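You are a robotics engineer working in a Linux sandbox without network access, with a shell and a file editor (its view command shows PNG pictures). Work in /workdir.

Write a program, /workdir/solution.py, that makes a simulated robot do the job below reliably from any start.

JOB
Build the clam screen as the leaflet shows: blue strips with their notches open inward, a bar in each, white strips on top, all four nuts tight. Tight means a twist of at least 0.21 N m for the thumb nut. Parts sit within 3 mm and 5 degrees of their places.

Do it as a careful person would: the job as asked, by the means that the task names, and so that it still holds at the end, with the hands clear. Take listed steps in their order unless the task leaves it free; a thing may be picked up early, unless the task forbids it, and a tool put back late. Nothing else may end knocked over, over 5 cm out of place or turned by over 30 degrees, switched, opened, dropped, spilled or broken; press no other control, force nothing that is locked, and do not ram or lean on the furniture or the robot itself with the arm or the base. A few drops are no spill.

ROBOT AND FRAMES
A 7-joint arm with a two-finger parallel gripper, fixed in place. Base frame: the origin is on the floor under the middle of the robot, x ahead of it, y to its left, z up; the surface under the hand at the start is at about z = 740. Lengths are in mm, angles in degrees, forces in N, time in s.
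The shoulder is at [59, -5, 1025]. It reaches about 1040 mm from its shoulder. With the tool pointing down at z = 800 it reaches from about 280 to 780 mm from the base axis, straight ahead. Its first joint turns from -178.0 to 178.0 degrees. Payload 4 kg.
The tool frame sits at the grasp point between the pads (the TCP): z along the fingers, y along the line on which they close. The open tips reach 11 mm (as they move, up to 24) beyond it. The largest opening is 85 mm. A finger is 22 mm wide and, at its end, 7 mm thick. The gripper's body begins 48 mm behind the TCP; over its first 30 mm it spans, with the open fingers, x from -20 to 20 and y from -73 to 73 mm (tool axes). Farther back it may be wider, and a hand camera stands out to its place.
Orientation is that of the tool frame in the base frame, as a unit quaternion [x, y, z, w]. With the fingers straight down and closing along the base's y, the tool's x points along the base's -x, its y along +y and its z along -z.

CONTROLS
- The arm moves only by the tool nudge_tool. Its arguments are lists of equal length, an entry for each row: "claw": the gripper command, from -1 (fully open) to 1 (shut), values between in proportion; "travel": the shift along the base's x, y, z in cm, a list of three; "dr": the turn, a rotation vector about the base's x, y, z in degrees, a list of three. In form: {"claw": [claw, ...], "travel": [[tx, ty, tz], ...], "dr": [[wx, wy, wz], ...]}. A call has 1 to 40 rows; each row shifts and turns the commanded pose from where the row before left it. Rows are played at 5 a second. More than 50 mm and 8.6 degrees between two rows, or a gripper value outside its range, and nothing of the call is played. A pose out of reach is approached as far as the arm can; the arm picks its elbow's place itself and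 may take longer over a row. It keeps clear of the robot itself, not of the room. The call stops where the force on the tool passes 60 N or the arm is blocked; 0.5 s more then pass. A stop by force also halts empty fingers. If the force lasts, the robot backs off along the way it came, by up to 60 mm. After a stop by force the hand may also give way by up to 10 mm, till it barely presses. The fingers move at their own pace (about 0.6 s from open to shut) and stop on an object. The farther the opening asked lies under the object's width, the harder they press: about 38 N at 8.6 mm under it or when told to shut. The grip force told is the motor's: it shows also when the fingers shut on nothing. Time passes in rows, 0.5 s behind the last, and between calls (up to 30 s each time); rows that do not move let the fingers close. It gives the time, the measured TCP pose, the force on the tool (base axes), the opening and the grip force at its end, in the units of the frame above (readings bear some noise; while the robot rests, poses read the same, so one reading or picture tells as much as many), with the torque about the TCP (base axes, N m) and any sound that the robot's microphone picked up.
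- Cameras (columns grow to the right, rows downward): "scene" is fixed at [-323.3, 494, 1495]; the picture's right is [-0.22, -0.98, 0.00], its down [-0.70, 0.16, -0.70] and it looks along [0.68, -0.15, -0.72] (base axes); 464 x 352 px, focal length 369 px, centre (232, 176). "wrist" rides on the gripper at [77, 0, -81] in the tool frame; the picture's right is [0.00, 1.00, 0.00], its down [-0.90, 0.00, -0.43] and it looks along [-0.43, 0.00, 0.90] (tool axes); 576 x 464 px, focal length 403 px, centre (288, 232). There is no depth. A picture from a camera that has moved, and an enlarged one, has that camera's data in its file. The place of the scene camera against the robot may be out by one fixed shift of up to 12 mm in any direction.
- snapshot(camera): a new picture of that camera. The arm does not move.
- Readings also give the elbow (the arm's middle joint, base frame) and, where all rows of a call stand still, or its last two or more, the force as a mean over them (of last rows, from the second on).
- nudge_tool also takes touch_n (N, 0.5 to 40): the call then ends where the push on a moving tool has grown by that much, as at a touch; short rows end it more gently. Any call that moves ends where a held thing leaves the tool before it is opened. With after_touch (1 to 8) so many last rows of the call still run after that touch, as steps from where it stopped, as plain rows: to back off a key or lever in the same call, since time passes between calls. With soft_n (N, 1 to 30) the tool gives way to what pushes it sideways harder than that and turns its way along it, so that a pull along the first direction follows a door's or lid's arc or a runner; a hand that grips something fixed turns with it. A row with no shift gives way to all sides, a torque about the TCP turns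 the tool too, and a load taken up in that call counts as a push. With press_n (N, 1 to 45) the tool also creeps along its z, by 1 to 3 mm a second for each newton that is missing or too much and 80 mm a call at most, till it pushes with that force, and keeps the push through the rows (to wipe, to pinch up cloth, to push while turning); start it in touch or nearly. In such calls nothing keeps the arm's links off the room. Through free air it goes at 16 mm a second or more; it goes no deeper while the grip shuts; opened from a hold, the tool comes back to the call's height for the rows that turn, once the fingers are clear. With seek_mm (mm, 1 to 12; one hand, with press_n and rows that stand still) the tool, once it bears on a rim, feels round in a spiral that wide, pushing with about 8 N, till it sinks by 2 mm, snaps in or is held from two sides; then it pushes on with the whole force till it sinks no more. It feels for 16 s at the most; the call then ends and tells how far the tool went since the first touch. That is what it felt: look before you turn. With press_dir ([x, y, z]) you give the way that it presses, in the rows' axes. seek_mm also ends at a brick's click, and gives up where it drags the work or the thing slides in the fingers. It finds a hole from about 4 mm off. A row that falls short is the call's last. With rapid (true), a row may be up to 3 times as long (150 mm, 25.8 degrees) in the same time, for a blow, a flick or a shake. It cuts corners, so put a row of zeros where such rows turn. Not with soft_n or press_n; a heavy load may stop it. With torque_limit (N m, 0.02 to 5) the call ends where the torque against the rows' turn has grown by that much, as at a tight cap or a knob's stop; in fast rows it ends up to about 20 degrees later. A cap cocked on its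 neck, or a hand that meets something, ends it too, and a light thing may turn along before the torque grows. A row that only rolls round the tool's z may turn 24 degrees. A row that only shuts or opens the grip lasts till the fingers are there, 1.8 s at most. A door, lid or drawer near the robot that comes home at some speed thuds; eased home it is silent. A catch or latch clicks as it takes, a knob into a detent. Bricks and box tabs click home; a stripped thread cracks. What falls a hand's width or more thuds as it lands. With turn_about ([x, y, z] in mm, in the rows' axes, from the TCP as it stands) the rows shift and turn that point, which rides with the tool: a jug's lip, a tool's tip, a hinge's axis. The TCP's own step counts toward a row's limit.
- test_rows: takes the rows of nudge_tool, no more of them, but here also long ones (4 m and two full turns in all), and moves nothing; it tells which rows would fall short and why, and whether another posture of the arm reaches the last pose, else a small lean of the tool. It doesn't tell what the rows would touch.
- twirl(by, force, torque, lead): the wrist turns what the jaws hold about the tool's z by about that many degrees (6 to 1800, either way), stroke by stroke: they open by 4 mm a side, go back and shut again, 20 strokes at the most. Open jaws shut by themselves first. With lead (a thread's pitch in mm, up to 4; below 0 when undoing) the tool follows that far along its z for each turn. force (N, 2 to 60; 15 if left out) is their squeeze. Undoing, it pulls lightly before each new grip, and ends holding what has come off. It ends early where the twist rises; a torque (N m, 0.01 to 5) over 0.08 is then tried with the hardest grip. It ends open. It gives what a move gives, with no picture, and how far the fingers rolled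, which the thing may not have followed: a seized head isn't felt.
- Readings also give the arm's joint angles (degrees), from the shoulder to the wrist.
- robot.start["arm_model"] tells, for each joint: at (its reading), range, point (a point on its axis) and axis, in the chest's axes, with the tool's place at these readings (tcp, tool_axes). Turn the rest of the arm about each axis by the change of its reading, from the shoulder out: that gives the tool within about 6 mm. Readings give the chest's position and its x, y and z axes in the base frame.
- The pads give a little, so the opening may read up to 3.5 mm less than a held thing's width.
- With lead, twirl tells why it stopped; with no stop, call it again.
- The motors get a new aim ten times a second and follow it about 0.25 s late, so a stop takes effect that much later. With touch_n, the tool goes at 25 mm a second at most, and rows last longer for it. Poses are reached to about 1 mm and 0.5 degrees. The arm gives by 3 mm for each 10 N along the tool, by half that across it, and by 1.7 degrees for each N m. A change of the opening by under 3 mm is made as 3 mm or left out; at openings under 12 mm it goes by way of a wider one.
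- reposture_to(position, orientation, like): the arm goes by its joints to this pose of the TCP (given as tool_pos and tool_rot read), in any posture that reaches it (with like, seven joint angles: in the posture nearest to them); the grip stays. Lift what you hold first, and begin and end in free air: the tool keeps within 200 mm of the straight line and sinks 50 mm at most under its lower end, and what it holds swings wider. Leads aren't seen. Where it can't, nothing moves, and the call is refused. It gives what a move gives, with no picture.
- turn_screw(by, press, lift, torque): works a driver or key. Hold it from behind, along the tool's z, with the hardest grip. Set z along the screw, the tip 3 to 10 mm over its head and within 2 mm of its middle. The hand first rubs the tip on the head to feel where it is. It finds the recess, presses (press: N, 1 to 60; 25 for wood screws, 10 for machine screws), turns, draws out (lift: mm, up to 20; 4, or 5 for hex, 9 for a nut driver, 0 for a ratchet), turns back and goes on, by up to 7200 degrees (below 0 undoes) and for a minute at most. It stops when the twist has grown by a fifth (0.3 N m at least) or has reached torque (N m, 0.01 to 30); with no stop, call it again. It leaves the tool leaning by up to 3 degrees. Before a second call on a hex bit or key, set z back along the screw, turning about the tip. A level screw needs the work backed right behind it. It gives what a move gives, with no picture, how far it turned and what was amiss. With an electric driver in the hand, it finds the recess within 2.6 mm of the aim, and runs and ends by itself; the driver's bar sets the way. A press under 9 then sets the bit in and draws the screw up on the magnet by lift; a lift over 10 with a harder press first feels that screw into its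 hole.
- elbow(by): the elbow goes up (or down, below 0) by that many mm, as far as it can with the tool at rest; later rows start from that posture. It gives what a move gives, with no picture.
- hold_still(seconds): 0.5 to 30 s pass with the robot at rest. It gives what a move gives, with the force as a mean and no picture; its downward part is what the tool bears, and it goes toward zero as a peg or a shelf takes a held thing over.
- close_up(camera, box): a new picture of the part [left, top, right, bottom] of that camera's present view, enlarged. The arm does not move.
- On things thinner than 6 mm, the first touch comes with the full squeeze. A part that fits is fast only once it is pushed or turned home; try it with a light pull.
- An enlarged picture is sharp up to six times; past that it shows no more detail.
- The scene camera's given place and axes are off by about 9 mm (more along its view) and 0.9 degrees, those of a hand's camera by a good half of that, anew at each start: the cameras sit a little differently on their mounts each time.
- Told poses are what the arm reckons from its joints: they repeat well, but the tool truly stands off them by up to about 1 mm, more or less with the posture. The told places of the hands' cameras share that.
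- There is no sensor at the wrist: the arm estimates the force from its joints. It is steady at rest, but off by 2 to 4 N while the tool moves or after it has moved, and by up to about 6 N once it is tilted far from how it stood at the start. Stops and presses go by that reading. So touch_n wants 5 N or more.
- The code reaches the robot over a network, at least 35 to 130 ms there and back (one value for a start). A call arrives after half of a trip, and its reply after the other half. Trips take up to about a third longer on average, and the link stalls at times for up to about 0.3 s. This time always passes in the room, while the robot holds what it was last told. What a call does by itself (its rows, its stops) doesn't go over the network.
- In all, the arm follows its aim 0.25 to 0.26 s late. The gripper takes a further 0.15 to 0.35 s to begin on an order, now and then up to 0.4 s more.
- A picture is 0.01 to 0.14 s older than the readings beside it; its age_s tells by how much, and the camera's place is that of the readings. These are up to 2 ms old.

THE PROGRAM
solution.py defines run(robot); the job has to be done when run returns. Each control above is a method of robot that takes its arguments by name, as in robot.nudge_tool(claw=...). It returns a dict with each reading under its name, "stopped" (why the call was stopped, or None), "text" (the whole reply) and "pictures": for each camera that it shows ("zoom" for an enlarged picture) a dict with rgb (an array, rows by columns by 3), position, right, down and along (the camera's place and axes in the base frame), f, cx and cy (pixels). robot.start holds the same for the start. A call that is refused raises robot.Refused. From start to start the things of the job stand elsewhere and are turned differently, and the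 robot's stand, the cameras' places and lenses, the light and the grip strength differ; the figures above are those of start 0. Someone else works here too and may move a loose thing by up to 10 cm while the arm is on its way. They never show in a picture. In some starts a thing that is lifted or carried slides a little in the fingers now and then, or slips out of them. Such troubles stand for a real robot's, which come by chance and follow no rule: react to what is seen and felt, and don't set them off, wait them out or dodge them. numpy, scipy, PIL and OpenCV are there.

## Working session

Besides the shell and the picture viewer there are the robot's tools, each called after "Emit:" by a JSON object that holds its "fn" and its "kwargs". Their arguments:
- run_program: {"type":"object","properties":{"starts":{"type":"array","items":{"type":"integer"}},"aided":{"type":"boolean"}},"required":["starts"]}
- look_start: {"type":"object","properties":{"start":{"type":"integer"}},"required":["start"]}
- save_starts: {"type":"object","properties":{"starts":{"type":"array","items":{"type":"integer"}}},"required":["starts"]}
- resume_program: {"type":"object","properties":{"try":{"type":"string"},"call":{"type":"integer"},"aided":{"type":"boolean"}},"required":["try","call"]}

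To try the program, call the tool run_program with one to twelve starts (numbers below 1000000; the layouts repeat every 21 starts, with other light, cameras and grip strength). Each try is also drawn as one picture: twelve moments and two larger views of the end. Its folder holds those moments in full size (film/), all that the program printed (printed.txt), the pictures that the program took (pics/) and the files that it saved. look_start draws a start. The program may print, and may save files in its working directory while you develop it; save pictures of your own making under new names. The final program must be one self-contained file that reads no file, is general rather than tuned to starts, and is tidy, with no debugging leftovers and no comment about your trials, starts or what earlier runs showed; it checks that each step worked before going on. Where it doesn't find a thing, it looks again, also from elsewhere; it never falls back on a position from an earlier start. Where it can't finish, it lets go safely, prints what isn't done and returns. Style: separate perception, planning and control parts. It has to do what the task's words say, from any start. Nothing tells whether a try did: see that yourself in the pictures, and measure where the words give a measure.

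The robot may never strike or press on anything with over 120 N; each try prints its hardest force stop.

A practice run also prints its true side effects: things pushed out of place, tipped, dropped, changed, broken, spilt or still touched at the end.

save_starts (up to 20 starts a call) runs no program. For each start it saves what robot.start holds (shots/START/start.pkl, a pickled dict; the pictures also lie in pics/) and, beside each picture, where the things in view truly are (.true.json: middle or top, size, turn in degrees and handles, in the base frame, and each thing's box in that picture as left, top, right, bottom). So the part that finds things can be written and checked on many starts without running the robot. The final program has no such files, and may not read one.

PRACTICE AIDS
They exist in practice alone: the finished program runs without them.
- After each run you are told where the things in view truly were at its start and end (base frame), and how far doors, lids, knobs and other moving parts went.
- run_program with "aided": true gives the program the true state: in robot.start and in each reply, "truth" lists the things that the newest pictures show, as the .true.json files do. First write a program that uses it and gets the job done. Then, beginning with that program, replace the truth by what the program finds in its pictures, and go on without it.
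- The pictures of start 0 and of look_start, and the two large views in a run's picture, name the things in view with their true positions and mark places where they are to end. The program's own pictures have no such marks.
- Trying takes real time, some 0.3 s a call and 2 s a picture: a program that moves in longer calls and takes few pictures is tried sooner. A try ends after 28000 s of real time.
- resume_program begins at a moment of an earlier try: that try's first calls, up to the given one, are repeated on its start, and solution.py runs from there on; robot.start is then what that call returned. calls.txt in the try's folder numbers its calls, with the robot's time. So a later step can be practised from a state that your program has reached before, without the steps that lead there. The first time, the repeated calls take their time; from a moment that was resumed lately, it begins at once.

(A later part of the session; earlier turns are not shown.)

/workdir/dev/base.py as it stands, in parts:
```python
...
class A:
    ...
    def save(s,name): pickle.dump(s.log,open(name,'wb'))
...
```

View /tmp/ends.png

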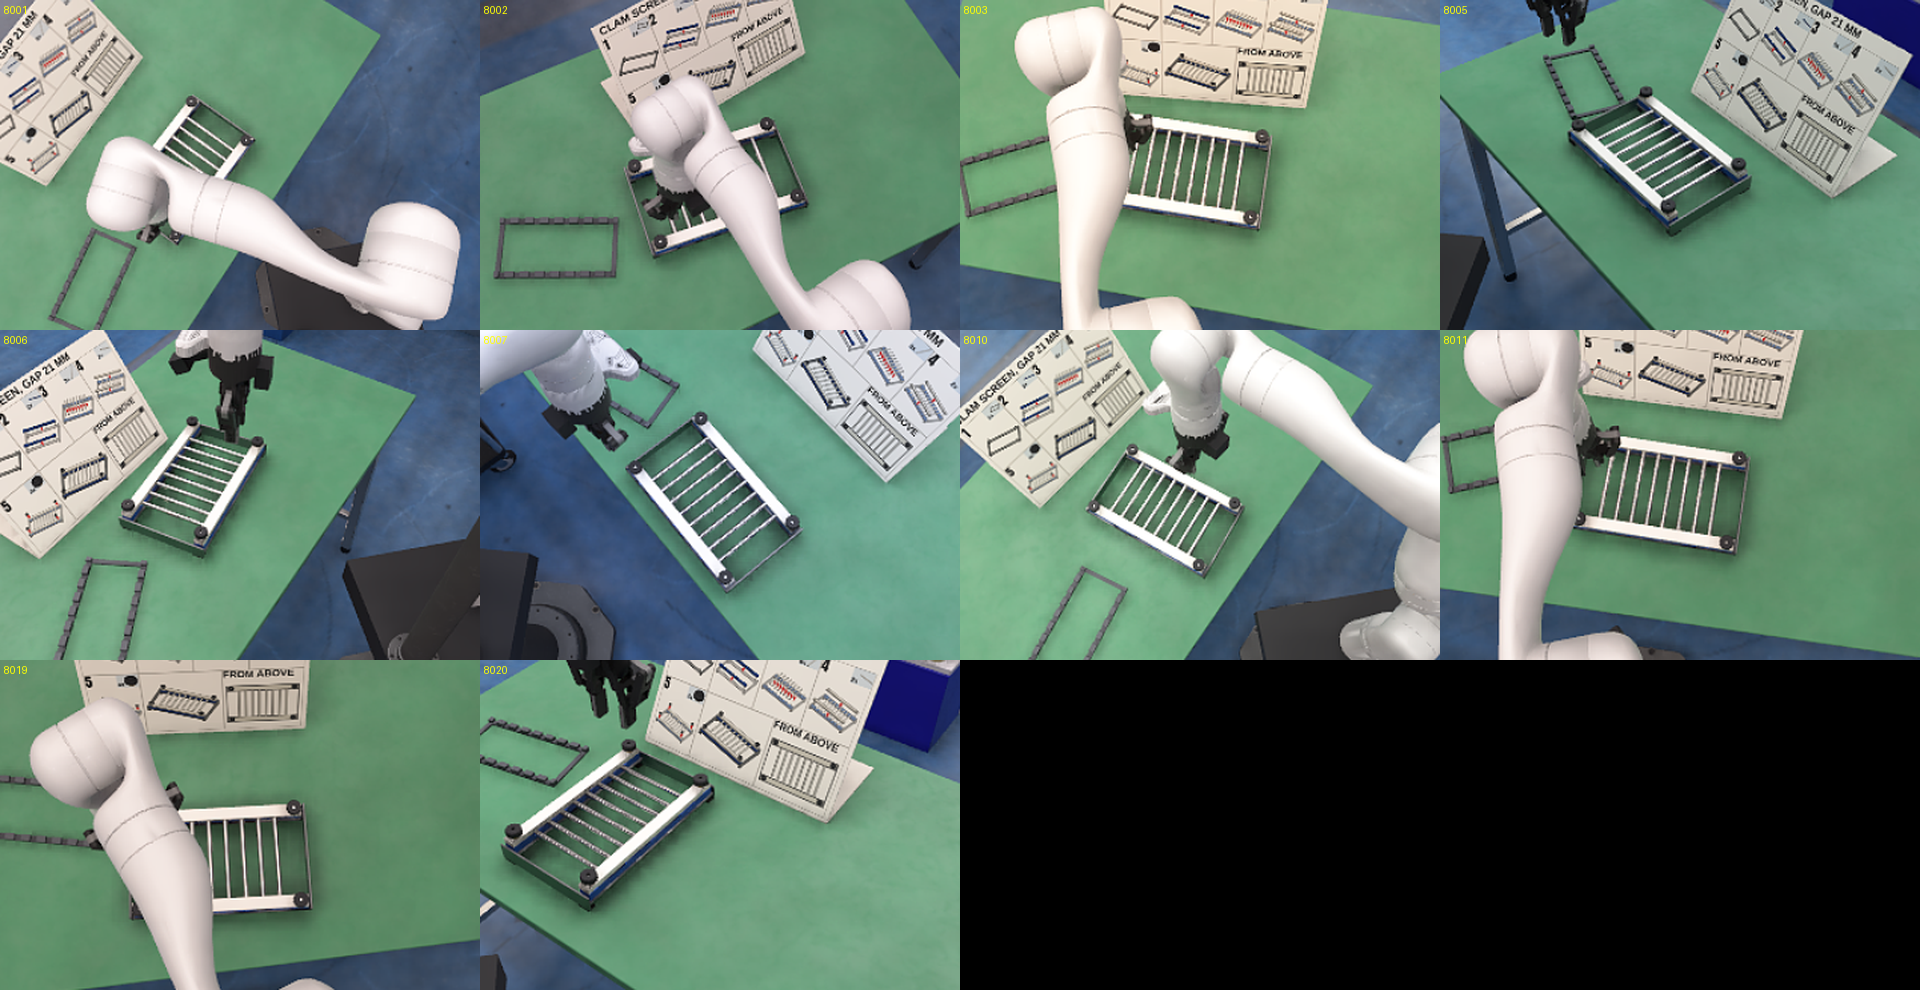

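```bash
cd /workdir && sed -n 1,260p src/20_gauge.py
```

```text
def straight_edge(start, end, outward, count):
    """Model points of an edge, as rows of (place, outward normal, direction)."""
    along = np.subtract(end, start) / np.linalg.norm(np.subtract(end, start))
    return np.array([(point, outward, along) for point in np.linspace(start, end, count)], float)


def hole_edge(middle, radius):
    spokes = unit(np.arange(0.0, 360.0, 15.0))
    return np.stack([middle + radius * spokes, -spokes, np.cross(UP, spokes)], 1)


FRAME_EDGES = np.concatenate(
    [straight_edge((-156, side * y, RAIL_TOP - 0.7), (156, side * y, RAIL_TOP - 0.7), (0, side * out, 0), 79)
     for side in (-1, 1) for y, out in ((RAIL_INNER, -1), (FRAME_HALF[1], 1))]
    + [straight_edge((side * x, -reach, PLATE_TOP - 0.5), (side * x, reach, PLATE_TOP - 0.5), (side * out, 0, 0), 40)
       for side in (-1, 1) for x, out, reach in ((PLATE_INNER, -1, 60), (FRAME_HALF[0], 1, 96))])


class Trace:
    """Where model edges really lie in a view: the steepest drop of a tone outward of each point."""

    def __init__(self, view, tone, pose, edges, reach, least=0.1):
        spots = view.project(pose(edges[:, 0]))
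        along = view.project(pose(edges[:, 0] + edges[:, 2])) - spots
        across = np.c_[-along[:, 1], along[:, 0]] / (np.linalg.norm(along, axis=1)[:, None] + 1e-9)
        outward = view.project(pose(edges[:, 0] + edges[:, 1])) - spots
        across *= np.sign((outward * across).sum(1))[:, None]
        steps = np.arange(-reach - 1.25, reach + 1.3, 0.25)
        profile, seen = view.read(tone, spots[:, None] + across[:, None] * steps[:, None])
        drop = (profile[:, :-8] - profile[:, 8:]) * (seen[:, :-8] & seen[:, 8:])
        rows, peak = np.arange(len(edges)), drop[:, 1:-1].argmax(1) + 1
        before, at, after = (drop[rows, peak + k] for k in (-1, 0, 1))
        offset = steps[4:-4][peak] + 0.125 * (before - after) / np.minimum(before - 2 * at + after, -1e-6)
        self.in_sight = seen[:, np.abs(steps) <= 2].all(1)
        self.found = self.in_sight & (at > least) & (at >= before) & (at >= after)
        self.view, self.points, self.across = view, edges[self.found, 0], across[self.found]
        self.pixels = (spots + across * offset[:, None])[self.found]

    def misses(self, pose, camera=None):
        return ((self.view.project(pose(self.points), camera) - self.pixels) * self.across).sum(1)

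    def agreeing(self, pose, tolerance=1.2):
        """For each model point, whether an edge was found where this pose has it."""
        agree = self.found.copy()
        agree[self.found] = np.abs(self.misses(pose)) < tolerance
        return agree


def robust_fit(misses, spread, start, scale):
    """The parameters that best explain pixel misses; spread is how far each is expected to stray."""
    spread, x = np.array(spread, float), np.array(start, float)
    for _ in range(3):
        miss = misses(x)
        slopes = np.array([(misses(x + step) - miss) / 1e-3 for step in np.diag(spread * 1e-3)]).T
        change = np.zeros(len(x))
        for _ in range(4):
            weighted = slopes.T / (scale ** 2 + (miss + slopes @ change) ** 2)
            change = -np.linalg.solve(weighted @ slopes + np.eye(len(x)), weighted @ miss + x / spread)
        x += change * spread
    return x


def fit_edges(view, tone, guess, edges, spread, reaches, least=0.1):
    """The pose near guess at which the edges fit the view, and the last trace."""
    x = np.zeros(6)
    for reach in reaches:
        trace = Trace(view, tone, guess @ Pose.step(x), edges, reach, least)
        x = robust_fit(lambda six: trace.misses(guess @ Pose.step(six)), spread, x, max(0.5, reach / 4))
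    return guess @ Pose.step(x), trace


class Gauge:
    """Measures things whose place is roughly known, to a fraction of a millimetre."""

    FIXED = 1e-3

    def __init__(self, view):
        self.view = view

    def frame(self, guess, covers, doubt=1.5):
        """The frame's pose from the edges that the covering parts leave in sight."""
        view = self.view.without(covers)
        reach = doubt * 3 * view.focal / (view.camera.p[2] - TABLE - RAIL_TOP)
        spread = (doubt, doubt, self.FIXED, self.FIXED, self.FIXED, doubt / 5)
        pose, trace = fit_edges(view, view.tones["steel"], guess, FRAME_EDGES, spread, (reach + 2, reach / 2 + 2, 2))
        agreeing, ends = trace.agreeing(pose), trace.in_sight & (FRAME_EDGES[:, 1, 0] != 0)
        if agreeing.sum() < max(10, 0.45 * trace.in_sight.sum()) or agreeing[ends].sum() < 0.4 * ends.sum() - 5:
            raise Trouble("the frame is not where it was")
        return Pose.level(*pose.p[:2], TABLE, pose.heading)

    def part(self, part, held):
        """The pose of a part that lies level, or that is held and may have slid or tipped."""
        measure = {"blue": self._strip, "white": self._strip, "bar": self._bar, "nut": self._nut}[part.kind]
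        return measure(part, held)

    def _plan_view(self, image, pose, xs, ys, z):
        return self.view.read(image, self.view.project(pose(plan_grid(xs, ys, z))))

    def _hole(self, tone, pose, middle, radius, reach):
        """The pose shifted so that middle lies on the darkest round hole nearby, and its contrast."""
        cell, rim = 0.25, radius + 2.5
        xs, ys = (np.arange(-r - rim, r + rim + 0.01, cell) for r in reach)
        values, seen = self._plan_view(tone, pose, middle[0] + xs, middle[1] + ys, middle[2])
        if not seen.any():
            return pose, 0.0
        around = np.arange(-rim, rim + 0.01, cell)
        distance = np.hypot(around[:, None], around) - radius
        inside, outside = (distance > -1.6) & (distance < 0), (distance > 0) & (distance < 1.6)
        kernel = (outside / outside.sum() - inside / inside.sum()).astype(np.float32)
        whole = cv2.filter2D(seen.astype(np.float32), -1, np.abs(kernel) / 2, borderType=cv2.BORDER_CONSTANT)
        contrast = cv2.filter2D(values, -1, kernel) * (whole > 0.97)
        i, j = np.unravel_index(contrast.argmax(), contrast.shape)
        return pose @ Pose((xs[i], ys[j], 0)), float(contrast[i, j])

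    def _strip(self, part, held):
        height = SIZE[part.kind][2]
        tone, hole = self.view.tones[part.kind], np.array([STUD_X, 0, height])
        face, seen = self._plan_view(tone, part.pose, np.arange(100.0, 156), np.arange(-8.0, 9), height)
        top = np.percentile(face[seen], 75) if seen.any() else 0
        if top < 0.15:
            raise Trouble(f"no {part.kind} strip where it should be")
        solid = ramp(tone / top, 0.55, 0.95).astype(np.float32)
        pose, contrast = self._hole(solid, part.pose, hole, STRIP_HOLE, (25, 6))
        if contrast < (0.2 if held else 0.3):  # a held strip may have a bright stud in its hole
            raise Trouble(f"the {part.kind} strip's hole is not in sight")
        edges = np.concatenate([hole_edge(hole, STRIP_HOLE), self._strip_side(part, -1), self._strip_side(part, 1)])
        spread = (3, 3, 6, 0.3, 4, 2) if held else (3, 3, 0.5, self.FIXED, self.FIXED, 3)
        pose, trace = fit_edges(self.view, tone / top, pose, edges[edges[:, 0, 0] > 0], spread, (10, 5, 2, 2))
        if trace.agreeing(pose).sum() < max(30, 0.45 * trace.in_sight.sum()):
            raise Trouble(f"the {part.kind} strip's edges don't fit")
        return pose

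    @staticmethod
    def _strip_side(part, side):
        """The level stretches of a strip's upper edge on one side."""
        length, width, height = SIZE[part.kind]
        end, y = length / 2 - 2, side * width / 2
        runs = [(-end, end, height)]
        if part.kind == "blue":
            runs = [(-end, -TEETH_END - 3, height), (TEETH_END + 3, end, height)]
            runs += ([(4 - TEETH_END, TEETH_END - 4, TOOTH_TOP)] if side == part.wall
                     else [(x + 9, x + 22, TOOTH_TOP) for x in NOTCHES[:-1]])
        return np.concatenate([straight_edge((x0, y, z), (x1, y, z), (0, side, 0), int((x1 - x0) / 2))
                               for x0, x1, z in runs])

    def _bar_sides(self, pose, start):
        """The outline of a bar's bright middle as the camera sees it."""
        length, _, height = SIZE["bar"]
        _, y, z = pose.inverse(self.view.camera.p) - height / 2 * UP
        ends = lattice((start, length / 2 - 4), 0, height / 2)
        return np.concatenate([straight_edge(*(ends + 4.2 * out), out, 40)
                               for out in np.array([(0, z, -y), (0, -z, y)]) / np.hypot(y, z)])

    def strip_lift(self, part):
        """How far the higher end of a strip stands off this pose, in a slanted view; None if it isn't there."""
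        far_side = -np.sign(part.pose.inverse(self.view.camera.p)[1])
        spread = (self.FIXED, 0.4, 8, self.FIXED, 4, 0.1)
        pose, trace = fit_edges(self.view, self.view.tones[part.kind], part.pose, self._strip_side(part, far_side),
                                spread, (16, 7, 4, 2))
        if trace.agreeing(pose, 1.5).sum() < max(20, 0.5 * trace.in_sight.sum()):
            return None
        ends = lattice((-STUD_X, STUD_X), 0, 0)
        return float(np.abs(pose(ends) - part.pose(ends))[:, 2].max())

    def wall_beyond(self, bar):
        """How much blue wall shows beyond the worse end of a bar, from above; None if the bar isn't there.

        A bar that rests on a wall instead of in the notch hides it.
        """
        half, cell, tones = SIZE["bar"][0] / 2, 0.25, self.view.tones
        body, _ = self._plan_view(tones["grey"], bar.pose, np.arange(6 - half, half - 6), np.arange(-3, 3.1, 0.5), 5.0)
        if body.mean() < 0.5:
            return None
        widths, top = [], TOOTH_TOP + SEAT["blue"] - SEAT["bar"]
        for end in (-1, 1):
            blue, _ = self._plan_view(tones["blue"] / tones["light"], bar.pose, end * (half + np.arange(-5, 9, cell)),
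                                      np.arange(-10, 10.1, 0.5), top)
            teeth = np.median(blue[:20, [0, 1, -2, -1]])
            widths.append((blue[:, 8:-8] > 0.5 * max(teeth, 0.2)).sum(0).min() * cell)
        return float(min(widths))

    def _bar(self, part, held):
        grey, (length, _, height) = self.view.tones["grey"], SIZE["bar"]
        shoulder, cell = length / 2 - 1, 0.5
        xs, ys = np.arange(shoulder - 50, shoulder + 30, cell), np.arange(-15, 15.1, cell)
        values, seen = self._plan_view(grey, part.pose, xs, ys, height - 2)
        across = np.convolve(values[:60].mean(0), np.r_[-np.ones(8), np.ones(17), -np.ones(8)], "valid")
        middle = across.argmax() + 16
        empty = (values[:, middle - 4:middle + 5].mean(1) < 0.5) & seen[:, middle]
        beyond = np.convolve(empty, np.ones(4), "valid") == 4
        if not beyond.any() or beyond.argmax() < 30:
            raise Trouble("no bar end where it should be")
        pose = part.pose @ Pose((xs[beyond.argmax()] - length / 2, ys[middle], 0))
        sides = [self._bar_sides(pose, -30)]
        ends = [straight_edge((shoulder, side * 2.8, 8.8), (shoulder, side * 3.4, 8.8), (1, 0, 0), 4)
                for side in (-1, 1)]
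        spread = (3, 3, self.FIXED, self.FIXED, self.FIXED, 1 if held else 3)
        pose, trace = fit_edges(self.view, grey, pose, np.concatenate(ends + sides), spread, (7, 4, 3))
        agree = trace.agreeing(pose, 2.5)
        if agree[:8].sum() < 3 or agree.sum() < 0.4 * trace.in_sight.sum():
            raise Trouble("the bar's edges don't fit")
        return pose

    def _nut(self, part, held):
        light, hole = np.minimum(self.view.tones["light"], 0.8), np.array([0, 0, SIZE["nut"][2]])
        face, _ = self._plan_view(light, part.pose, np.arange(-9.0, 10), np.arange(-9.0, 10), hole[2])
        tone = np.minimum(light / np.median(face), 1.15).astype(np.float32)
        pose, contrast = self._hole(tone, part.pose, hole, NUT_HOLE, (8, 3 if held else 8))
        if contrast < 0.12:
            raise Trouble("no nut where it should be")
        spread = (2, 2) + (self.FIXED,) * 4
        return fit_edges(self.view, tone, pose, hole_edge(hole, NUT_HOLE), spread, (3, 2), 0.05)[0]

    def shines(self, bar):
        """Whether a bright streak runs along most of a bar."""
        white, seen = self._plan_view(self.view.layer("white"), bar.pose, np.arange(-85.0, 86, 2),
                                      np.arange(-5, 5.1, 0.5), SIZE["bar"][2] / 2)
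        streak = white.max(1)[seen.all(1)]
        return len(streak) > 20 and np.median(streak) > 0.35

    def notching(self, pose, y, z):
        """How clearly the notches show along a line of a blue strip: over 1 if they do, nan if it is out of sight."""
        xs = np.arange(4 - TEETH_END, TEETH_END - 4, 1.0)
        light, seen = self._plan_view(self.view.tones["light"], pose, xs, y + np.array([-0.5, 0, 0.5]), z)
        xs, light = xs[seen.all(1)], light.mean(1)[seen.all(1)]
        if len(xs) < 90:
            return np.nan
        waves = np.exp(2j * np.pi * np.outer((1, 2, 3), xs) / (NOTCHES[1] - NOTCHES[0]))
        return float(np.linalg.norm(waves @ (light / light.mean() - 1)) / len(xs) / 0.02)

    def wall_side(self, pose):
        """The side of a blue strip, +1 or -1 in its own y, on which the notches are closed; 0 if it is overturned."""
        right, left = (self.notching(pose, side * 8.5, TOOTH_TOP) for side in (-1, 1))
        if np.isnan(left + right):
            raise Trouble("too little of the blue strip is in sight")
        return int(right > max(1, 1.5 * left)) - int(left > max(1, 1.5 * right))


def fit_in_space(first, charts):
    """Where a strip or bar that the first chart shows from above really lies: the pose that suits all charts best."""
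    view, half = charts[0].view, SIZE[first.kind][2] / 2

    def between(a, b):
        return Pose((a + b) / 2, euler("ZY", bearing(b - a), -bearing((span(a, b), b[2] - a[2])))) @ Pose(-half * UP)

    def merit(pose):
        return np.mean([chart.patch_fits(first.kind, pose) for chart in charts]) - abs(pose.p[2] - TABLE) / 2000

    ends = [[view.cast(pixel, TABLE + half + rise) for rise in range(0, 61, 3)] for pixel in view.project(first.axis)]
    best = max(itertools.starmap(between, itertools.product(*ends)), key=merit)
    steps = np.diag([2, 1, 1, 0, 0.5, 0.5])[[0, 1, 2, 4, 5]]
    for scale in (4, 4, 2, 2, 2, 1, 1, 1, 1, 0.5, 0.5, 0.5):
        best = max([best] + [best @ Pose.step(way * step) for step in steps for way in (scale, -scale)], key=merit)
    return first.at(best)


def notches_leftward(views, strip):
    """A blue strip, described so that the side on which slanted views show more of its notches is its +y."""
    half, votes = SIZE["blue"][2] / 2, []
    for view in views:
```

```bash
cd /workdir && cat src/50_build.py
```

```text
# ------------------------------------------------------------------- the job

GRIP_WIDTH = {"blue": 22.0, "white": 22.0, "bar": 10.0, "nut": 26.5}
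NUT_TORQUE, NUT_TORQUE_LEAST = 0.4, 0.28
WALL_SHOWN = 1.8  # how much of the blue wall a seated bar leaves in sight, at the least


class Builder:
    """Carries out the leaflet's steps and checks each of them."""

    def __init__(self, robot):
        self.arm = Arm(robot)
        self.eye = Eye(robot, self.arm)
        self.scene = Scene()
        self.reach = Reach(robot.start)
        self.planner = Planner(self.scene, self.eye, self.reach)
        self.todo = seats()
        self.site = None      # where the frame was found to be within reach
        self.held = None      # the part in the fingers, in the tool's axes
        self.origin = None    # the tool's pose when it was taken off the table
        self.seat = None      # its seat, turned the way that it goes in
        self.lost = None      # a part that has fallen, about where it should be
        self.stray = None     # a fallen bar that has been found lying flat
        self.attempt = 0      # how often the present step has failed
        self.shaken = False   # whether something has fallen on the frame since its bars were checked
        self.placed = False   # whether a part has been left on the seat that is next to do

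    def build(self):
        self.get_bearings()
        while self.todo:
            self.retry(self.fit, 12)
            self.scene.fitted.append(self.todo.pop(0))
            self.placed, self.scene.decoys = False, []

    def retry(self, step, times):
        for self.attempt in range(times):
            try:
                return step()
            except Trouble as trouble:
                self.recover(trouble)
                if self.attempt == times - 1:
                    raise
                print(f"Trying again with {len(self.todo)} parts to go: {trouble}.")

    def recover(self, trouble):
        """Takes note of a lost part, and lets go of anything that was caught by mistake."""
        if isinstance(trouble, Slip) and self.held:
            part, self.held = self.held.within(self.arm.pose), None
            seat = self.todo[0].within(self.scene.frame)
            self.placed = part.kind == seat.kind and span(part.pose.p, seat.pose.p) < 10
            if not self.placed:
                self.lost = part.on_table()
        if not self.held and self.arm.pose.p[2] < TRANSIT - 3 and self.arm.opening == 0:
            self.arm.grip(self.arm.width + 12)

    # looking

    def travel(self, goal, opening=None):
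        arm = self.arm
        routes = self.planner.routes(arm.aim, arm.joints[6], goal, max(arm.width, opening or 0), self.held)
        first = next(routes)
        route = first if arm.passes(first) else next(filter(arm.passes, routes), first)
        try:
            arm.follow(route, opening)
        except Shortfall:
            self.reach.shortfalls.append(goal)
            raise

    def look_from(self, tool):
        """A view from this pose, or from as near as the arm gets; high up, a poor posture is mended first."""
        try:
            self.travel(tool, None if self.held else FULL_OPENING)
            hampered = self.arm.contorted
        except Shortfall:
            hampered = True
        if hampered and not self.held and self.arm.pose.p[2] > TRANSIT + 60:
            self.arm.straighten(self.reach.joints(tool))
        return self.eye.look()

    def look_at(self, points, distance, slants=()):
        """A view of these points; from another place each time that the step is tried again."""
        heading, distance = self.arm.pose.heading + 25 * self.attempt, distance * (1 + 0.06 * (self.attempt % 3))
        return self.look_from(self.planner.viewpoint(points, distance, heading, slants, self.held))

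    def survey(self, shift=0.0):
        return [self.look_from(self.reach.pose(np.add(stance, (-shift, -shift, 0, 0, 0, 0)))) for stance in SURVEY]

    def get_bearings(self):
        """Finds everything, and learns from the frame how the camera sits on the hand."""
        views = []
        for shift in (0, 14, 7):
            views += self.survey(shift)
            self.eye.tie_to_arm(views)
            if self.scene.note_fixtures(views):
                break
        else:
            raise Trouble("can't find the frame and the leaflet")
        self.retry(self.calibrate, 6)
        frame = self.scene.frame
        self.scene.note_fixtures(views)
        self.scene.frame = frame
        for view in views:
            view.hide_fingers()
            self.scene.note_parts(view)
        self.scene.note_covered_table()

    def calibrate(self):
        views = [self.spot_frame()]
        for tool in self.planner.calibration_poses():
            views.append(self.look_from(tool))
            reaches = (14, 8, 4, 2, 1) if len(views) < 4 else (8, 4, 2, 1)
            self.scene.frame = self.eye.calibrate(views, self.scene.frame, reaches)
        self.eye.tie_to_arm(views)

    def spot_frame(self):
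        """Looks at the whole frame, following it if it has been moved."""
        for distance, within in ((330, 120), (420, 200), (480, 400)):
            known = self.scene.frame
            view = self.look_at(known(lattice(*[(-half, half) for half in FRAME_HALF], RAIL_TOP)), distance)
            view = view.without([self.held.within(view.tool)] if self.held else [])
            for _, pose in Chart(view, self.scene.inset).find("frame", known.p, within)[:1]:
                heading = known.heading + wrap(pose.heading - known.heading, 180)
                self.scene.frame = Pose.level(*pose.p[:2], TABLE, heading)
                if span(pose.p, known.p) < 30:
                    return view
        raise Trouble("can't find the frame")

    def find_frame(self):
        """Measures the frame where it is spotted or, as things lying beside it can mislead, where it was."""
        known, view = self.scene.frame, self.spot_frame()
        for guess in [self.scene.frame] + [known] * (span(known.p, self.scene.frame.p) < 30):
            self.scene.frame = guess
            with contextlib.suppress(Trouble):
                self.scene.frame = Gauge(view).frame(guess, self.scene.covers, 4.0)
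                return view
        raise Trouble("can't make out the frame's edges")

    # the frame

    def frame_in_reach(self):
        """Whether all work on the frame can be done where it is; once that is so, a slight shift doesn't count."""
        frame, site = self.scene.frame, self.site
        if site and span(frame.p, site.p) < 8 and abs(site.turn_to(frame)[2]) < 2:
            return True
        self.site = frame if self.planner.workable(frame) else None
        return self.site is not None

    def bring_frame_in_reach(self):
        for _ in range(10):
            if self.frame_in_reach():
                return
            self.clear_or_draw()
        raise DeadEnd("can't bring the frame within reach")

    def clear_or_draw(self):
        """Takes one nut out of the frame's way or, if none is, draws the frame nearer."""
        goal = self.planner.frame_move()
        blocking = self.planner.in_the_way(goal)
        if blocking and not self.held:
            nuts = [nut for nut in self.look_for(blocking[0]) if span(nut.pose.p, blocking[0].pose.p) < 25]
            if not nuts:
                return
            self.pick(nuts, None)
        if self.held:
            self.scene.loose.append(self.set_down(goal))
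            return
        self.scene.note_parts(self.find_frame())
        if self.planner.in_the_way(goal):
            return
        hold, width, place = self.planner.frame_hold(goal)
        tool = self.scene.frame @ hold
        self.travel(tool.moved(40 * UP), width + 16)
        if self.arm.lower_to(tool.p[2]) or abs(self.arm.grip(0) - width) > 4:
            raise Trouble("didn't get hold of the frame")
        self.arm.move(place @ hold, pace=8)
        self.scene.frame = place
        self.arm.grip(width + 16)
        self.find_frame()

    # taking parts

    def look_for(self, part):
        """Looks at the place of a loose part; returns the parts of its kind that are seen whole there."""
        view = self.look_at(part.outline(12), 300)
        self.scene.forget(part)
        seen = [other for other in self.scene.note_parts(view) if other.kind == part.kind]
        if part.kind == "blue":
            for other in seen:
                other.wall = Gauge(view).wall_side(other.pose)
        return seen

    def find(self, seat):
        """Parts for this seat, freshly seen; if none is where it was, the table is searched."""
        for shift in (None, 5, 14, 9):
            views = self.survey(shift) if shift else []
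            for view in views:
                self.scene.note_parts(view)
            for _ in range(COUNT[seat.kind] + 2):
                known = self.scene.of_kind(seat.kind)
                if known and (seen := self.look_for(self.planner.easiest(known, seat))):
                    return seen
            strangers = [part for view in views if (part := self.scene.stranger_in(view, seat.kind))]
            if strangers and shift > 5:
                self.lost = max(strangers, key=lambda part: part.score - 0.1 * self.planner.misses_on(part))
                raise Trouble(f"a {seat.kind} part lies askew")
        raise DeadEnd(f"can't find a loose {seat.kind} part")

    def fetch(self, seat):
        """Takes a part for this seat, a stray bar first; one that can't be taken as it lies counts as fallen."""
        parts = [self.stray] if self.stray in self.scene.of_kind(seat.kind) else self.find(seat)
        handy = [part for part in parts if self.planner.can_take(part, seat)]
        if not handy:
            self.lost = min(parts, key=self.planner.misses_on)
            self.scene.forget(self.lost)
            raise Trouble(f"the {seat.kind} part lies awkwardly")
        self.pick(handy, seat)

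    def pick(self, parts, seat):
        """Takes the easiest of these parts, in a way that suits the seat."""
        source, grasp = self.planner.grasp(parts, seat)
        try:
            self.held = self.close_on(grasp)
        except Trouble:
            self.planner.failed_picks.append(grasp.part.pose @ grasp.pick)
            raise
        self.seat = grasp.seat
        if source in self.scene.loose:
            self.origin = self.arm.pose
        self.scene.forget(source)
        self.arm.rise(24, pace=8)

    def close_on(self, grasp):
        """Measures the part from close by and shuts the fingers on it; returns it in the tool's axes."""
        part, arm = grasp.part, self.arm
        self.travel(part.pose @ grasp.sight, grasp.opening)
        for _ in range(3):
            measured = Gauge(self.eye.look()).part(part, held=False)
            part = part.at(Pose.level(*measured.p[:2], part.pose.p[2], measured.heading))
            sight = part.pose @ grasp.sight
            if span(sight.p, arm.aim.p) < 4 and abs(arm.aim.turn_to(sight)[2]) < 2:
                break
            arm.move(sight)
        tool = part.pose @ grasp.pick
        arm.feel(tool.moved((HOVER - 4) * UP), tool, pace=6)
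        rest = arm.pose.p[2] - tool.p[2]
        if rest > 3 and grasp.pick(finger_points(grasp.opening))[:, 2].min() + rest > 3.5:
            raise Trouble(f"the fingers met something beside the {part.kind} part")
        if rest > 2:
            arm.move(arm.aim.at_height(arm.pose.p[2]))
        if not -3.5 < arm.grip(0) - GRIP_WIDTH[part.kind] < 2.5:
            raise Trouble(f"missed the {part.kind} part")
        return part.at(grasp.hold.moved(rest * UP).inverse)

    def gauge_held(self, view):
        """Measures how the held part sits. Across the pads it can only be in the middle, and a bar in line."""
        grip = Gauge(view).part(self.held.within(view.tool), held=True).inverse @ view.tool
        x, y, z = grip.p
        if abs(y) > 3:
            raise Trouble(f"the {self.held.kind} part sits askew in the fingers")
        turn = self.held.pose.R.T if self.held.kind == "bar" else grip.R
        self.held = self.held.at(Pose((x, 0, z), turn).inverse)

    def let_go(self, opening):
        self.arm.grip(opening)
        self.held = None

    def set_down(self, frame):
        """Puts the held part on a free spot, off the frame's way to this place, or else back where it lay."""
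        place = self.planner.free_spot(self.held, frame)
        tool = place @ self.held.pose.inverse if place else self.origin
        self.travel(tool.moved(HOVER * UP))
        self.arm.lower_to(tool.p[2] - 2, pace=3)
        part = self.held.within(tool).on_table()
        self.let_go(OPENINGS[part.kind][0 if part.kind == "nut" else -1])
        return part

    # fallen parts

    def retrieve(self):
        """Finds where the lost part has landed, and moves it till it lies the right way up and in the open."""
        for _ in range(8):
            part, views = self.sight_lost()
            if part is None:
                break
            flat = self.scene.lying_flat(views, part)
            if flat and self.planner.can_take(flat, self.todo[0] if flat.kind == self.todo[0].kind else None):
                self.scene.loose.append(flat)
                self.stray = flat if flat.kind == "bar" else None
                break
            if part.kind == "nut":
                self.right_nut(part)
            else:
                self.lay_out(part, overturned=bool(flat and flat.overturned))
        self.lost = None

    def sight_lost(self):
        """The lost part as it lies, or None if it isn't near, and views of it from above and from its sides."""
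        above = self.look_at(self.lost.outline(80), 340)
        while first := self.scene.stranger_in(above, self.lost.kind, self.lost.pose.p, 170):
            views = [above] + [self.look_at(first.outline(20), 240, [unit(first.pose.heading + side)])
                               for side in ((0, 120, 240) if first.kind == "nut" else (90, 270))]
            if part := self.scene.locate(first, views):
                self.lost = first
                self.shaken |= frame_area(self.scene.frame).distance(first.outline()) < 20
                return part, views
            self.scene.decoys.append(first)
        return None, [above]

    def right_nut(self, nut):
        """Takes a fallen nut, and sets it down with the hand swung so that it tips toward upright."""
        tool, opening, pitch = self.planner.righting_grasp(nut)
        self.grab(nut, tool, opening)
        swung = hand_pose(self.origin.p, hand_angles(self.origin)[0], pitch)
        points = (swung @ self.held.pose)(nut_outline())
        lowest = min(points[:, 2].min(), swung(finger_points(self.arm.width))[:, 2].min() - 2)
        self.held = nut.at(swung.inverse @ Pose.level(*points.mean(0)[:2], lowest, swung.heading))
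        self.lost = self.set_down(self.scene.frame)

    def lay_out(self, part, overturned):
        """Moves a strip or bar into the open; a strip that doesn't lie right gets a quarter turn toward its -y."""
        self.grab(part, *self.planner.rough_grasp(part))
        on_side = self.arm.width < GRIP_WIDTH[part.kind] - 4
        if part.kind == "blue" and (overturned or on_side):
            self.tip_on_rails()
        else:
            self.lost = self.set_down(self.scene.frame)
            if on_side:
                self.push_over(self.lost)
        self.planner.failed_picks.clear()

    def tip_on_rails(self):
        """Leaves the held strip lying across the frame, turned onto its next face."""
        tool = self.planner.tipping_pose(self.held)
        self.travel(tool.moved(HOVER * UP))
        self.arm.lower_to(tool.p[2] - 4, pace=3)
        self.lost = self.held.within(tool).on_table()
        self.let_go(TIPPING_OPENING)
        self.arm.move(self.arm.aim @ Pose((0, 0, -45)), pace=8)

    def push_over(self, strip):
        """Lays down a strip that stands on edge between the open fingers; a rising stroke keeps it from sliding."""
        start = self.arm.aim.moved((TABLE + 9 - self.arm.aim(finger_points(self.arm.width))[:, 2].min()) * UP)
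        self.arm.feel(start, start.moved(strip.pose.R @ (0, -30, 18)), pace=3)

    def grab(self, part, tool, opening):
        """Takes hold of a part whose pose is only roughly known, reaching deeper after each miss."""
        room = tool(finger_points(GRIP_WIDTH[part.kind]))[:, 2].min() - TABLE - 1
        deeper = min(1 + 3 * self.planner.misses_on(part), room)
        self.planner.failed_picks.append(tool)
        self.travel(tool.at_height(max(TRANSIT, tool.p[2] + HOVER)), opening)
        self.arm.lower_to(tool.p[2] - deeper)
        if self.arm.pose.p[2] > tool.p[2] + 12 or not 6 < self.arm.grip(0) < GRIP_WIDTH[part.kind] + 3:
            raise Trouble(f"missed the fallen {part.kind} part")
        self.origin = self.arm.pose
        self.held = part.within(self.origin.inverse)
        self.arm.rise(30, pace=8)

    # fitting parts

    def fit(self):
        """Fills the next seat. Further attempts look for the frame anew, and some take a fresh grip."""
        seat = self.todo[0]
        if self.attempt:
            self.find_frame()
        if self.held and (self.attempt % 3 == 2 or self.lost or not self.frame_in_reach()):
            self.lost = self.set_down(self.scene.frame)
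        if self.lost:
            self.retrieve()
            self.find_frame()
        self.bring_frame_in_reach()
        insert, finish = {"bar": (self.seat_bar, self.check_bar), "nut": (self.seat_nut, self.tighten)}.get(
            seat.kind, (self.seat_strip, self.check_strip))
        if not self.placed:
            if not self.held:
                if self.shaken and seat.kind == "white":
                    self.review_bars()
                self.fetch(seat)
            self.line_up()
            insert()
            self.placed = True
        finish(seat)

    def tool_for(self, place):
        """The tool's pose that puts the held part at this place in the frame's axes."""
        return self.scene.frame @ place @ self.held.pose.inverse

    def line_up(self):
        """Measures the held part and the frame in one picture; at every other attempt from a little higher."""
        self.travel(self.tool_for(beside(self.seat)).moved(10 * (self.attempt % 2) * UP))
        view = self.eye.look()
        self.gauge_held(view)
        self.scene.frame = Gauge(view).frame(self.scene.frame, self.scene.covers + [self.held.within(view.tool)])

    def hover(self, height):
        """Holds the part exactly over its seat, with its underside this far above the table."""
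        mark = self.held.pose((STUD_X if self.held.kind in ("blue", "white") else 0, 0, 0))
        self.arm.settle(self.tool_for(self.seat.pose.at_height(height)), mark)

    def underside(self):
        """How high the held part is above the table."""
        return (self.arm.pose @ self.held.pose).p[2] - TABLE

    def lower_held(self, height, pace=4.0, force=Arm.TOUCH):
        self.arm.lower_to(self.arm.pose.p[2] + height - self.underside(), pace, force)

    def work_down(self, height):
        """Lowers the held strip, circling where a hole catches; returns whether both got down to this height."""
        holes = lattice((-STUD_X, STUD_X), 0, 0)
        for attempt in range(5):
            if attempt:
                self.arm.circle()
            self.lower_held(min(height, self.underside() - 1), pace=2, force=7)
            view = self.eye.look()
            self.gauge_held(view)
            if self.held.within(view.tool).pose(holes)[:, 2].max() < TABLE + height + 3:
                return True
        return False

    def work_home(self):
        """Works the held strip over the studs' shoulders; if one end stays up, lifts it level again.

        A hole that rests on a shoulder only tips the strip in the fingers, too slightly to be felt or seen.
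        """
        home = SEAT[self.seat.kind]
        self.work_down(STUD_SHOULDER - 5.5)
        self.arm.circle()
        self.lower_held(home - 1, force=10)
        if self.underside() < home + 4:
            return True
        self.gauge_held(self.eye.look())
        self.arm.move(self.tool_for(self.seat.pose.at_height(STUD_SHOULDER + 3)), pace=4)
        self.gauge_held(self.eye.look())
        return False

    def seat_strip(self):
        self.hover(STUD_TOP + 4)
        if not self.work_down(STUD_TOP - 8):
            raise Trouble("the strip didn't pass over both studs")
        if not any(self.work_home() for _ in range(3)):
            raise Trouble("the strip catches on a stud's shoulder")
        if self.seat.kind == "blue":
            outward = self.scene.frame.R[:, 1] * np.sign(self.seat.pose.p[1])
            self.arm.feel(self.arm.aim.moved(1.2 * outward), pace=0.6)
        self.let_go(36)

    def seat_bar(self):
        self.hover(SEAT["bar"] + 14)
        self.lower_held(SEAT["bar"] - 3, pace=3)
        if self.underside() > SEAT["bar"] + 2.2:
            self.arm.sway(3 * self.scene.frame.R[:, 1])
        if self.underside() > SEAT["bar"] + 3:
            raise Trouble("the bar didn't drop into its notches")
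        self.let_go(22)

    def seat_nut(self):
        """Sets the nut on its stud. Feeling for the stud may draw the frame along."""
        self.hover(STUD_TOP + 4)
        entered = STUD_TOP - NUT_ENTRY + 2.5
        self.lower_held(STUD_TOP - NUT_ENTRY - 3, pace=2)
        if self.underside() > entered:
            self.arm.seek(3)
        if self.underside() > entered:
            raise Trouble("the nut didn't find the stud")
        drawn = self.held.within(self.arm.pose).pose.p - self.scene.frame(self.seat.pose.p)
        self.scene.frame = self.scene.frame.moved(drawn * (1, 1, 0))
        self.let_go(44)

    # checking and finishing parts

    def missing(self, seat):
        """Notes that the seat is empty after all, and that its part may lie nearby."""
        self.placed, self.lost = False, seat.within(self.scene.frame)
        return Trouble(f"the {seat.kind} part isn't on its seat")

    def take_off(self, part, seat):
        self.pick([part], seat)
        self.placed = False

    def inspect(self, seat, distance, slanted):
        """Looks at a seat; returns a gauge for the picture, and the part as it should lie."""
        part = seat.within(self.scene.frame)
        view = self.look_at(part.outline(8), distance, [side * part.pose.R[:, 1] for side in (-1, 1) if slanted])
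        self.scene.frame = Gauge(view).frame(self.scene.frame, self.scene.covers + [part])
        return Gauge(view), seat.within(self.scene.frame)

    def check_strip(self, seat):
        """Sees that the strip lies flat, and makes sure by touch if the picture leaves a doubt."""
        gauge, strip = self.inspect(seat, 240, slanted=True)
        lift = gauge.strip_lift(strip)
        if lift is None:
            raise self.missing(seat)
        if lift > 2 and not any(self.press_home(strip, way) for way in (90, 0, 45, 135)):
            self.take_off(strip, seat)
            raise Trouble(f"the {seat.kind} strip binds on the studs")

    def press_home(self, strip, way):
        """Presses on a strip's ends and rubs those that hang on a stud; returns whether both were down."""
        down = True
        for x in (22 - STUD_X, STUD_X - 22):
            if self.touch_top(strip.pose((x, 0, SIZE[strip.kind][2])), strip.pose.heading, 14) > 4:
                self.arm.sway(2.5 * unit(strip.pose.heading + way))
                down = False
        return down

    def check_bar(self, seat):
        gauge, bar = self.inspect(seat, 200, slanted=False)
        wall = gauge.wall_beyond(bar)
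        if wall is None:
            raise self.missing(seat)
        if wall < WALL_SHOWN:
            self.take_off(bar, seat)
            raise Trouble("the bar rests on a wall")

    def review_bars(self):
        """Checks the bars again while they lie open; one that has been knocked out becomes the next to do."""
        fitted = self.scene.fitted
        for seat in [seat for seat in fitted if seat.kind == "bar" and fitted[-1].kind == "bar"]:
            gauge, bar = self.inspect(seat, 200, slanted=False)
            if (gauge.wall_beyond(bar) or 0) < WALL_SHOWN:
                fitted.remove(seat)
                self.todo.insert(0, seat)
                self.placed = True
                raise Trouble("a bar has left its notches")
        self.shaken = False

    def touch_top(self, point, heading, force=Arm.TOUCH):
        """Presses the shut fingers down onto a point; returns how far above it they stop."""
        tool = self.planner.upright(point + fingertip(0) * UP, heading)
        self.travel(tool.at_height(TRANSIT), 0)
        self.arm.lower_to(tool.p[2] - 5, force=force)
        return self.arm.pose.p[2] - tool.p[2]

    def tighten(self, seat):
        nut = seat.within(self.scene.frame)
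        nut = nut.at(Pose.level(*nut.pose.p, self.arm.pose.heading))
        grip = self.planner.tool_on(nut, 0, 0, 44)
        self.travel((nut.pose @ grip).at_height(TRANSIT), 44)
        try:
            tool = Gauge(self.eye.look()).part(nut, held=False) @ grip
        except Trouble:
            raise self.missing(seat) from None
        self.arm.settle(tool.moved(16 * UP))
        self.arm.lower_to(tool.p[2])
        if self.arm.pose.p[2] > tool.p[2] + 3:
            raise Trouble("the fingers met something beside the nut")
        way = seat.pose.p[2] - SEAT["nut"]
        if self.screw_down(way) < way - 1.5:
            top = np.r_[tool.p[:2], TABLE + SEAT["nut"] + SIZE["nut"][2]]
            if self.touch_top(top, self.arm.pose.heading) > 3.3:
                raise Trouble("the nut has stuck before reaching the strip")

    def screw_down(self, way):
        """Turns the nut till it is tight; returns how far along the thread the fingers have turned.

        Beyond the nut's whole way they can only be slipping, and the lesser torque will do.
        """
        gone = 0.0
        for _ in range(6):
            turn, tight = self.arm.twirl(NUT_TORQUE if gone < way + 0.6 else NUT_TORQUE_LEAST)
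            gone += turn / 360 * THREAD
            if tight:
                return gone
        raise Trouble("the nut doesn't get tight")

    def withdraw(self):
        """Puts down what is still held, and takes the hand up and clear of the work."""
        if self.held:
            self.set_down(self.scene.frame)
        self.travel(self.reach.pose((self.reach.azimuth(self.arm.pose.p), 470, TABLE + 330, 0, 0, 0)))


def run(robot):
    builder = Builder(robot)
    try:
        builder.build()
    except (Trouble, DeadEnd, robot.Refused) as trouble:
        missing = ", ".join(seat.kind for seat in builder.todo)
        print(f"Not finished: {trouble}. Still to fit: {missing}.")
    try:
        builder.retry(builder.withdraw, 3)
    except (Trouble, robot.Refused) as trouble:
        print(f"Could not withdraw the hand: {trouble}.")
```

```bash
cd /workdir && head -70 runs/056_start8005/calls.txt | cut -c1-140; ls runs/056_start8005/pics | head -80
```

```text
1 0.1 s test_rows
2 5.8 s nudge_tool
3 6.0 s snapshot
4 6.1 s test_rows
5 8.5 s nudge_tool
6 10.9 s reposture_to
7 11.0 s snapshot
8 11.1 s test_rows
9 13.4 s nudge_tool
10 13.5 s snapshot
11 13.6 s test_rows
12 16.0 s nudge_tool
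13 16.1 s snapshot
14 16.2 s test_rows
15 18.6 s nudge_tool
16 18.7 s snapshot
17 18.8 s test_rows
18 21.2 s nudge_tool
19 23.9 s reposture_to
20 23.9 s snapshot
21 24.0 s test_rows
22 25.8 s nudge_tool
23 25.9 s snapshot
24 26.0 s test_rows
25 28.4 s nudge_tool
26 28.4 s snapshot
27 28.6 s test_rows
28 30.9 s nudge_tool
29 31.0 s snapshot
30 31.1 s test_rows
31 33.5 s nudge_tool
32 36.0 s reposture_to
33 36.1 s snapshot
34 36.2 s test_rows
35 38.5 s nudge_tool
36 38.6 s snapshot
37 47.0 s test_rows
38 50.2 s nudge_tool
39 50.3 s snapshot
40 50.5 s test_rows
41 52.9 s nudge_tool
42 53.0 s snapshot
43 53.1 s test_rows
44 56.9 s nudge_tool
45 57.0 s snapshot
46 57.1 s test_rows
47 58.5 s nudge_tool
48 58.6 s snapshot
49 58.7 s test_rows
50 65.1 s nudge_tool
51 65.2 s snapshot
52 65.3 s test_rows
53 66.7 s nudge_tool
54 66.8 s snapshot
55 66.9 s test_rows
56 70.7 s nudge_tool
57 70.8 s snapshot
58 70.9 s test_rows
59 73.3 s nudge_tool
60 73.4 s snapshot
61 73.6 s test_rows
62 75.6 s nudge_tool
63 75.6 s snapshot
64 101.8 s test_rows
65 105.6 s nudge_tool
66 107.4 s reposture_to
67 107.5 s snapshot
68 108.1 s test_rows
69 111.9 s nudge_tool
70 112.0 s snapshot
000_scene.json
000_scene.png
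000_wrist.json
000_wrist.png
005_wrist.json
005_wrist.png
010_wrist.json
010_wrist.png
013_wrist.json
013_wrist.png
017_wrist.json
017_wrist.png
020_wrist.json
020_wrist.png
025_wrist.json
025_wrist.png
028_wrist.json
028_wrist.png
032_wrist.json
032_wrist.png
035_wrist.json
035_wrist.png
040_wrist.json
040_wrist.png
044_wrist.json
044_wrist.png
048_wrist.json
048_wrist.png
052_wrist.json
052_wrist.png
055_wrist.json
055_wrist.png
059_wrist.json
059_wrist.png
063_wrist.json
063_wrist.png
066_wrist.json
066_wrist.png
070_wrist.json
070_wrist.png
073_wrist.json
073_wrist.png
076_wrist.json
076_wrist.png
082_wrist.json
082_wrist.png
085_wrist.json
085_wrist.png
088_wrist.json
088_wrist.png
095_wrist.json
095_wrist.png
098_wrist.json
098_wrist.png
102_wrist.json
102_wrist.png
105_wrist.json
105_wrist.png
114_wrist.json
114_wrist.png
119_wrist.json
119_wrist.png
122_wrist.json
122_wrist.png
126_wrist.json
126_wrist.png
130_wrist.json
130_wrist.png
134_wrist.json
134_wrist.png
140_wrist.json
140_wrist.png
147_wrist.json
147_wrist.png
149_wrist.json
149_wrist.png
157_wrist.json
157_wrist.png
161_wrist.json
161_wrist.png
```

```bash
cd /workdir && sed -n 64,130p runs/056_start8005/calls.txt | tr '\n' ';'; cat > /tmp/sheet.py <<'E'
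import sys,glob,os
from PIL import Image, ImageDraw
def sheet(runs, lo, n, out):
    W,H=384,309
    S=Image.new('RGB',(W*n,H*len(runs)))
    for r,run in enumerate(runs):
        fs=sorted(glob.glob(f'runs/{run}/pics/*_wrist.png'))[lo:lo+n]
        for i,f in enumerate(fs):
            im=Image.open(f).convert('RGB').resize((W,H))
            ImageDraw.Draw(im).text((3,3),run[-4:]+' '+os.path.basename(f)[:3],fill=(255,255,0))
            S.paste(im,(i*W,r*H))
    S.save(out)
sheet(['056_start8005','056_start8010','056_start8011'],20,5,'/tmp/a.png')
sheet(['056_start8005','056_start8010','056_start8011'],25,5,'/tmp/b.png')
E
python3 /tmp/sheet.py
```

```text
64 101.8 s test_rows;65 105.6 s nudge_tool;66 107.4 s reposture_to;67 107.5 s snapshot;68 108.1 s test_rows;69 111.9 s nudge_tool;70 112.0 s snapshot;71 113.2 s nudge_tool;72 113.2 s snapshot;73 114.9 s nudge_tool;74 116.1 s nudge_tool;75 117.7 s nudge_tool;76 117.9 s test_rows;77 122.1 s nudge_tool;78 122.2 s snapshot;79 122.3 s test_rows;80 126.1 s nudge_tool;81 126.2 s snapshot;82 126.4 s test_rows;83 130.0 s nudge_tool;84 130.1 s snapshot;85 130.2 s test_rows;86 133.8 s nudge_tool;87 133.9 s snapshot;88 134.2 s test_rows;89 137.2 s nudge_tool;90 139.8 s nudge_tool;91 141.8 s nudge_tool;92 141.9 s test_rows;93 145.9 s nudge_tool;94 145.9 s snapshot;95 148.3 s test_rows;96 153.5 s nudge_tool;97 154.6 s reposture_to;98 154.7 s snapshot;99 154.8 s test_rows;100 158.0 s nudge_tool;101 158.0 s snapshot;102 159.3 s test_rows;103 163.5 s nudge_tool;104 163.6 s snapshot;105 163.8 s test_rows;106 166.8 s nudge_tool;107 168.6 s reposture_to;108 168.7 s snapshot;109 169.5 s test_rows;110 172.7 s nudge_tool;111 172.8 s snapshot;112 174.5 s nudge_tool;113 175.7 s nudge_tool;114 177.5 s nudge_tool;115 177.6 s test_rows;116 181.5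 s nudge_tool;117 181.6 s snapshot;118 183.4 s nudge_tool;119 185.0 s nudge_tool;120 186.6 s nudge_tool;121 188.2 s nudge_tool;122 190.2 s nudge_tool;123 190.2 s snapshot;124 192.3 s nudge_tool;125 192.3 s snapshot;126 200.7 s nudge_tool;127 202.3 s nudge_tool;128 203.5 s nudge_tool;129 204.5 s nudge_tool;130 204.6 s test_rows;
```

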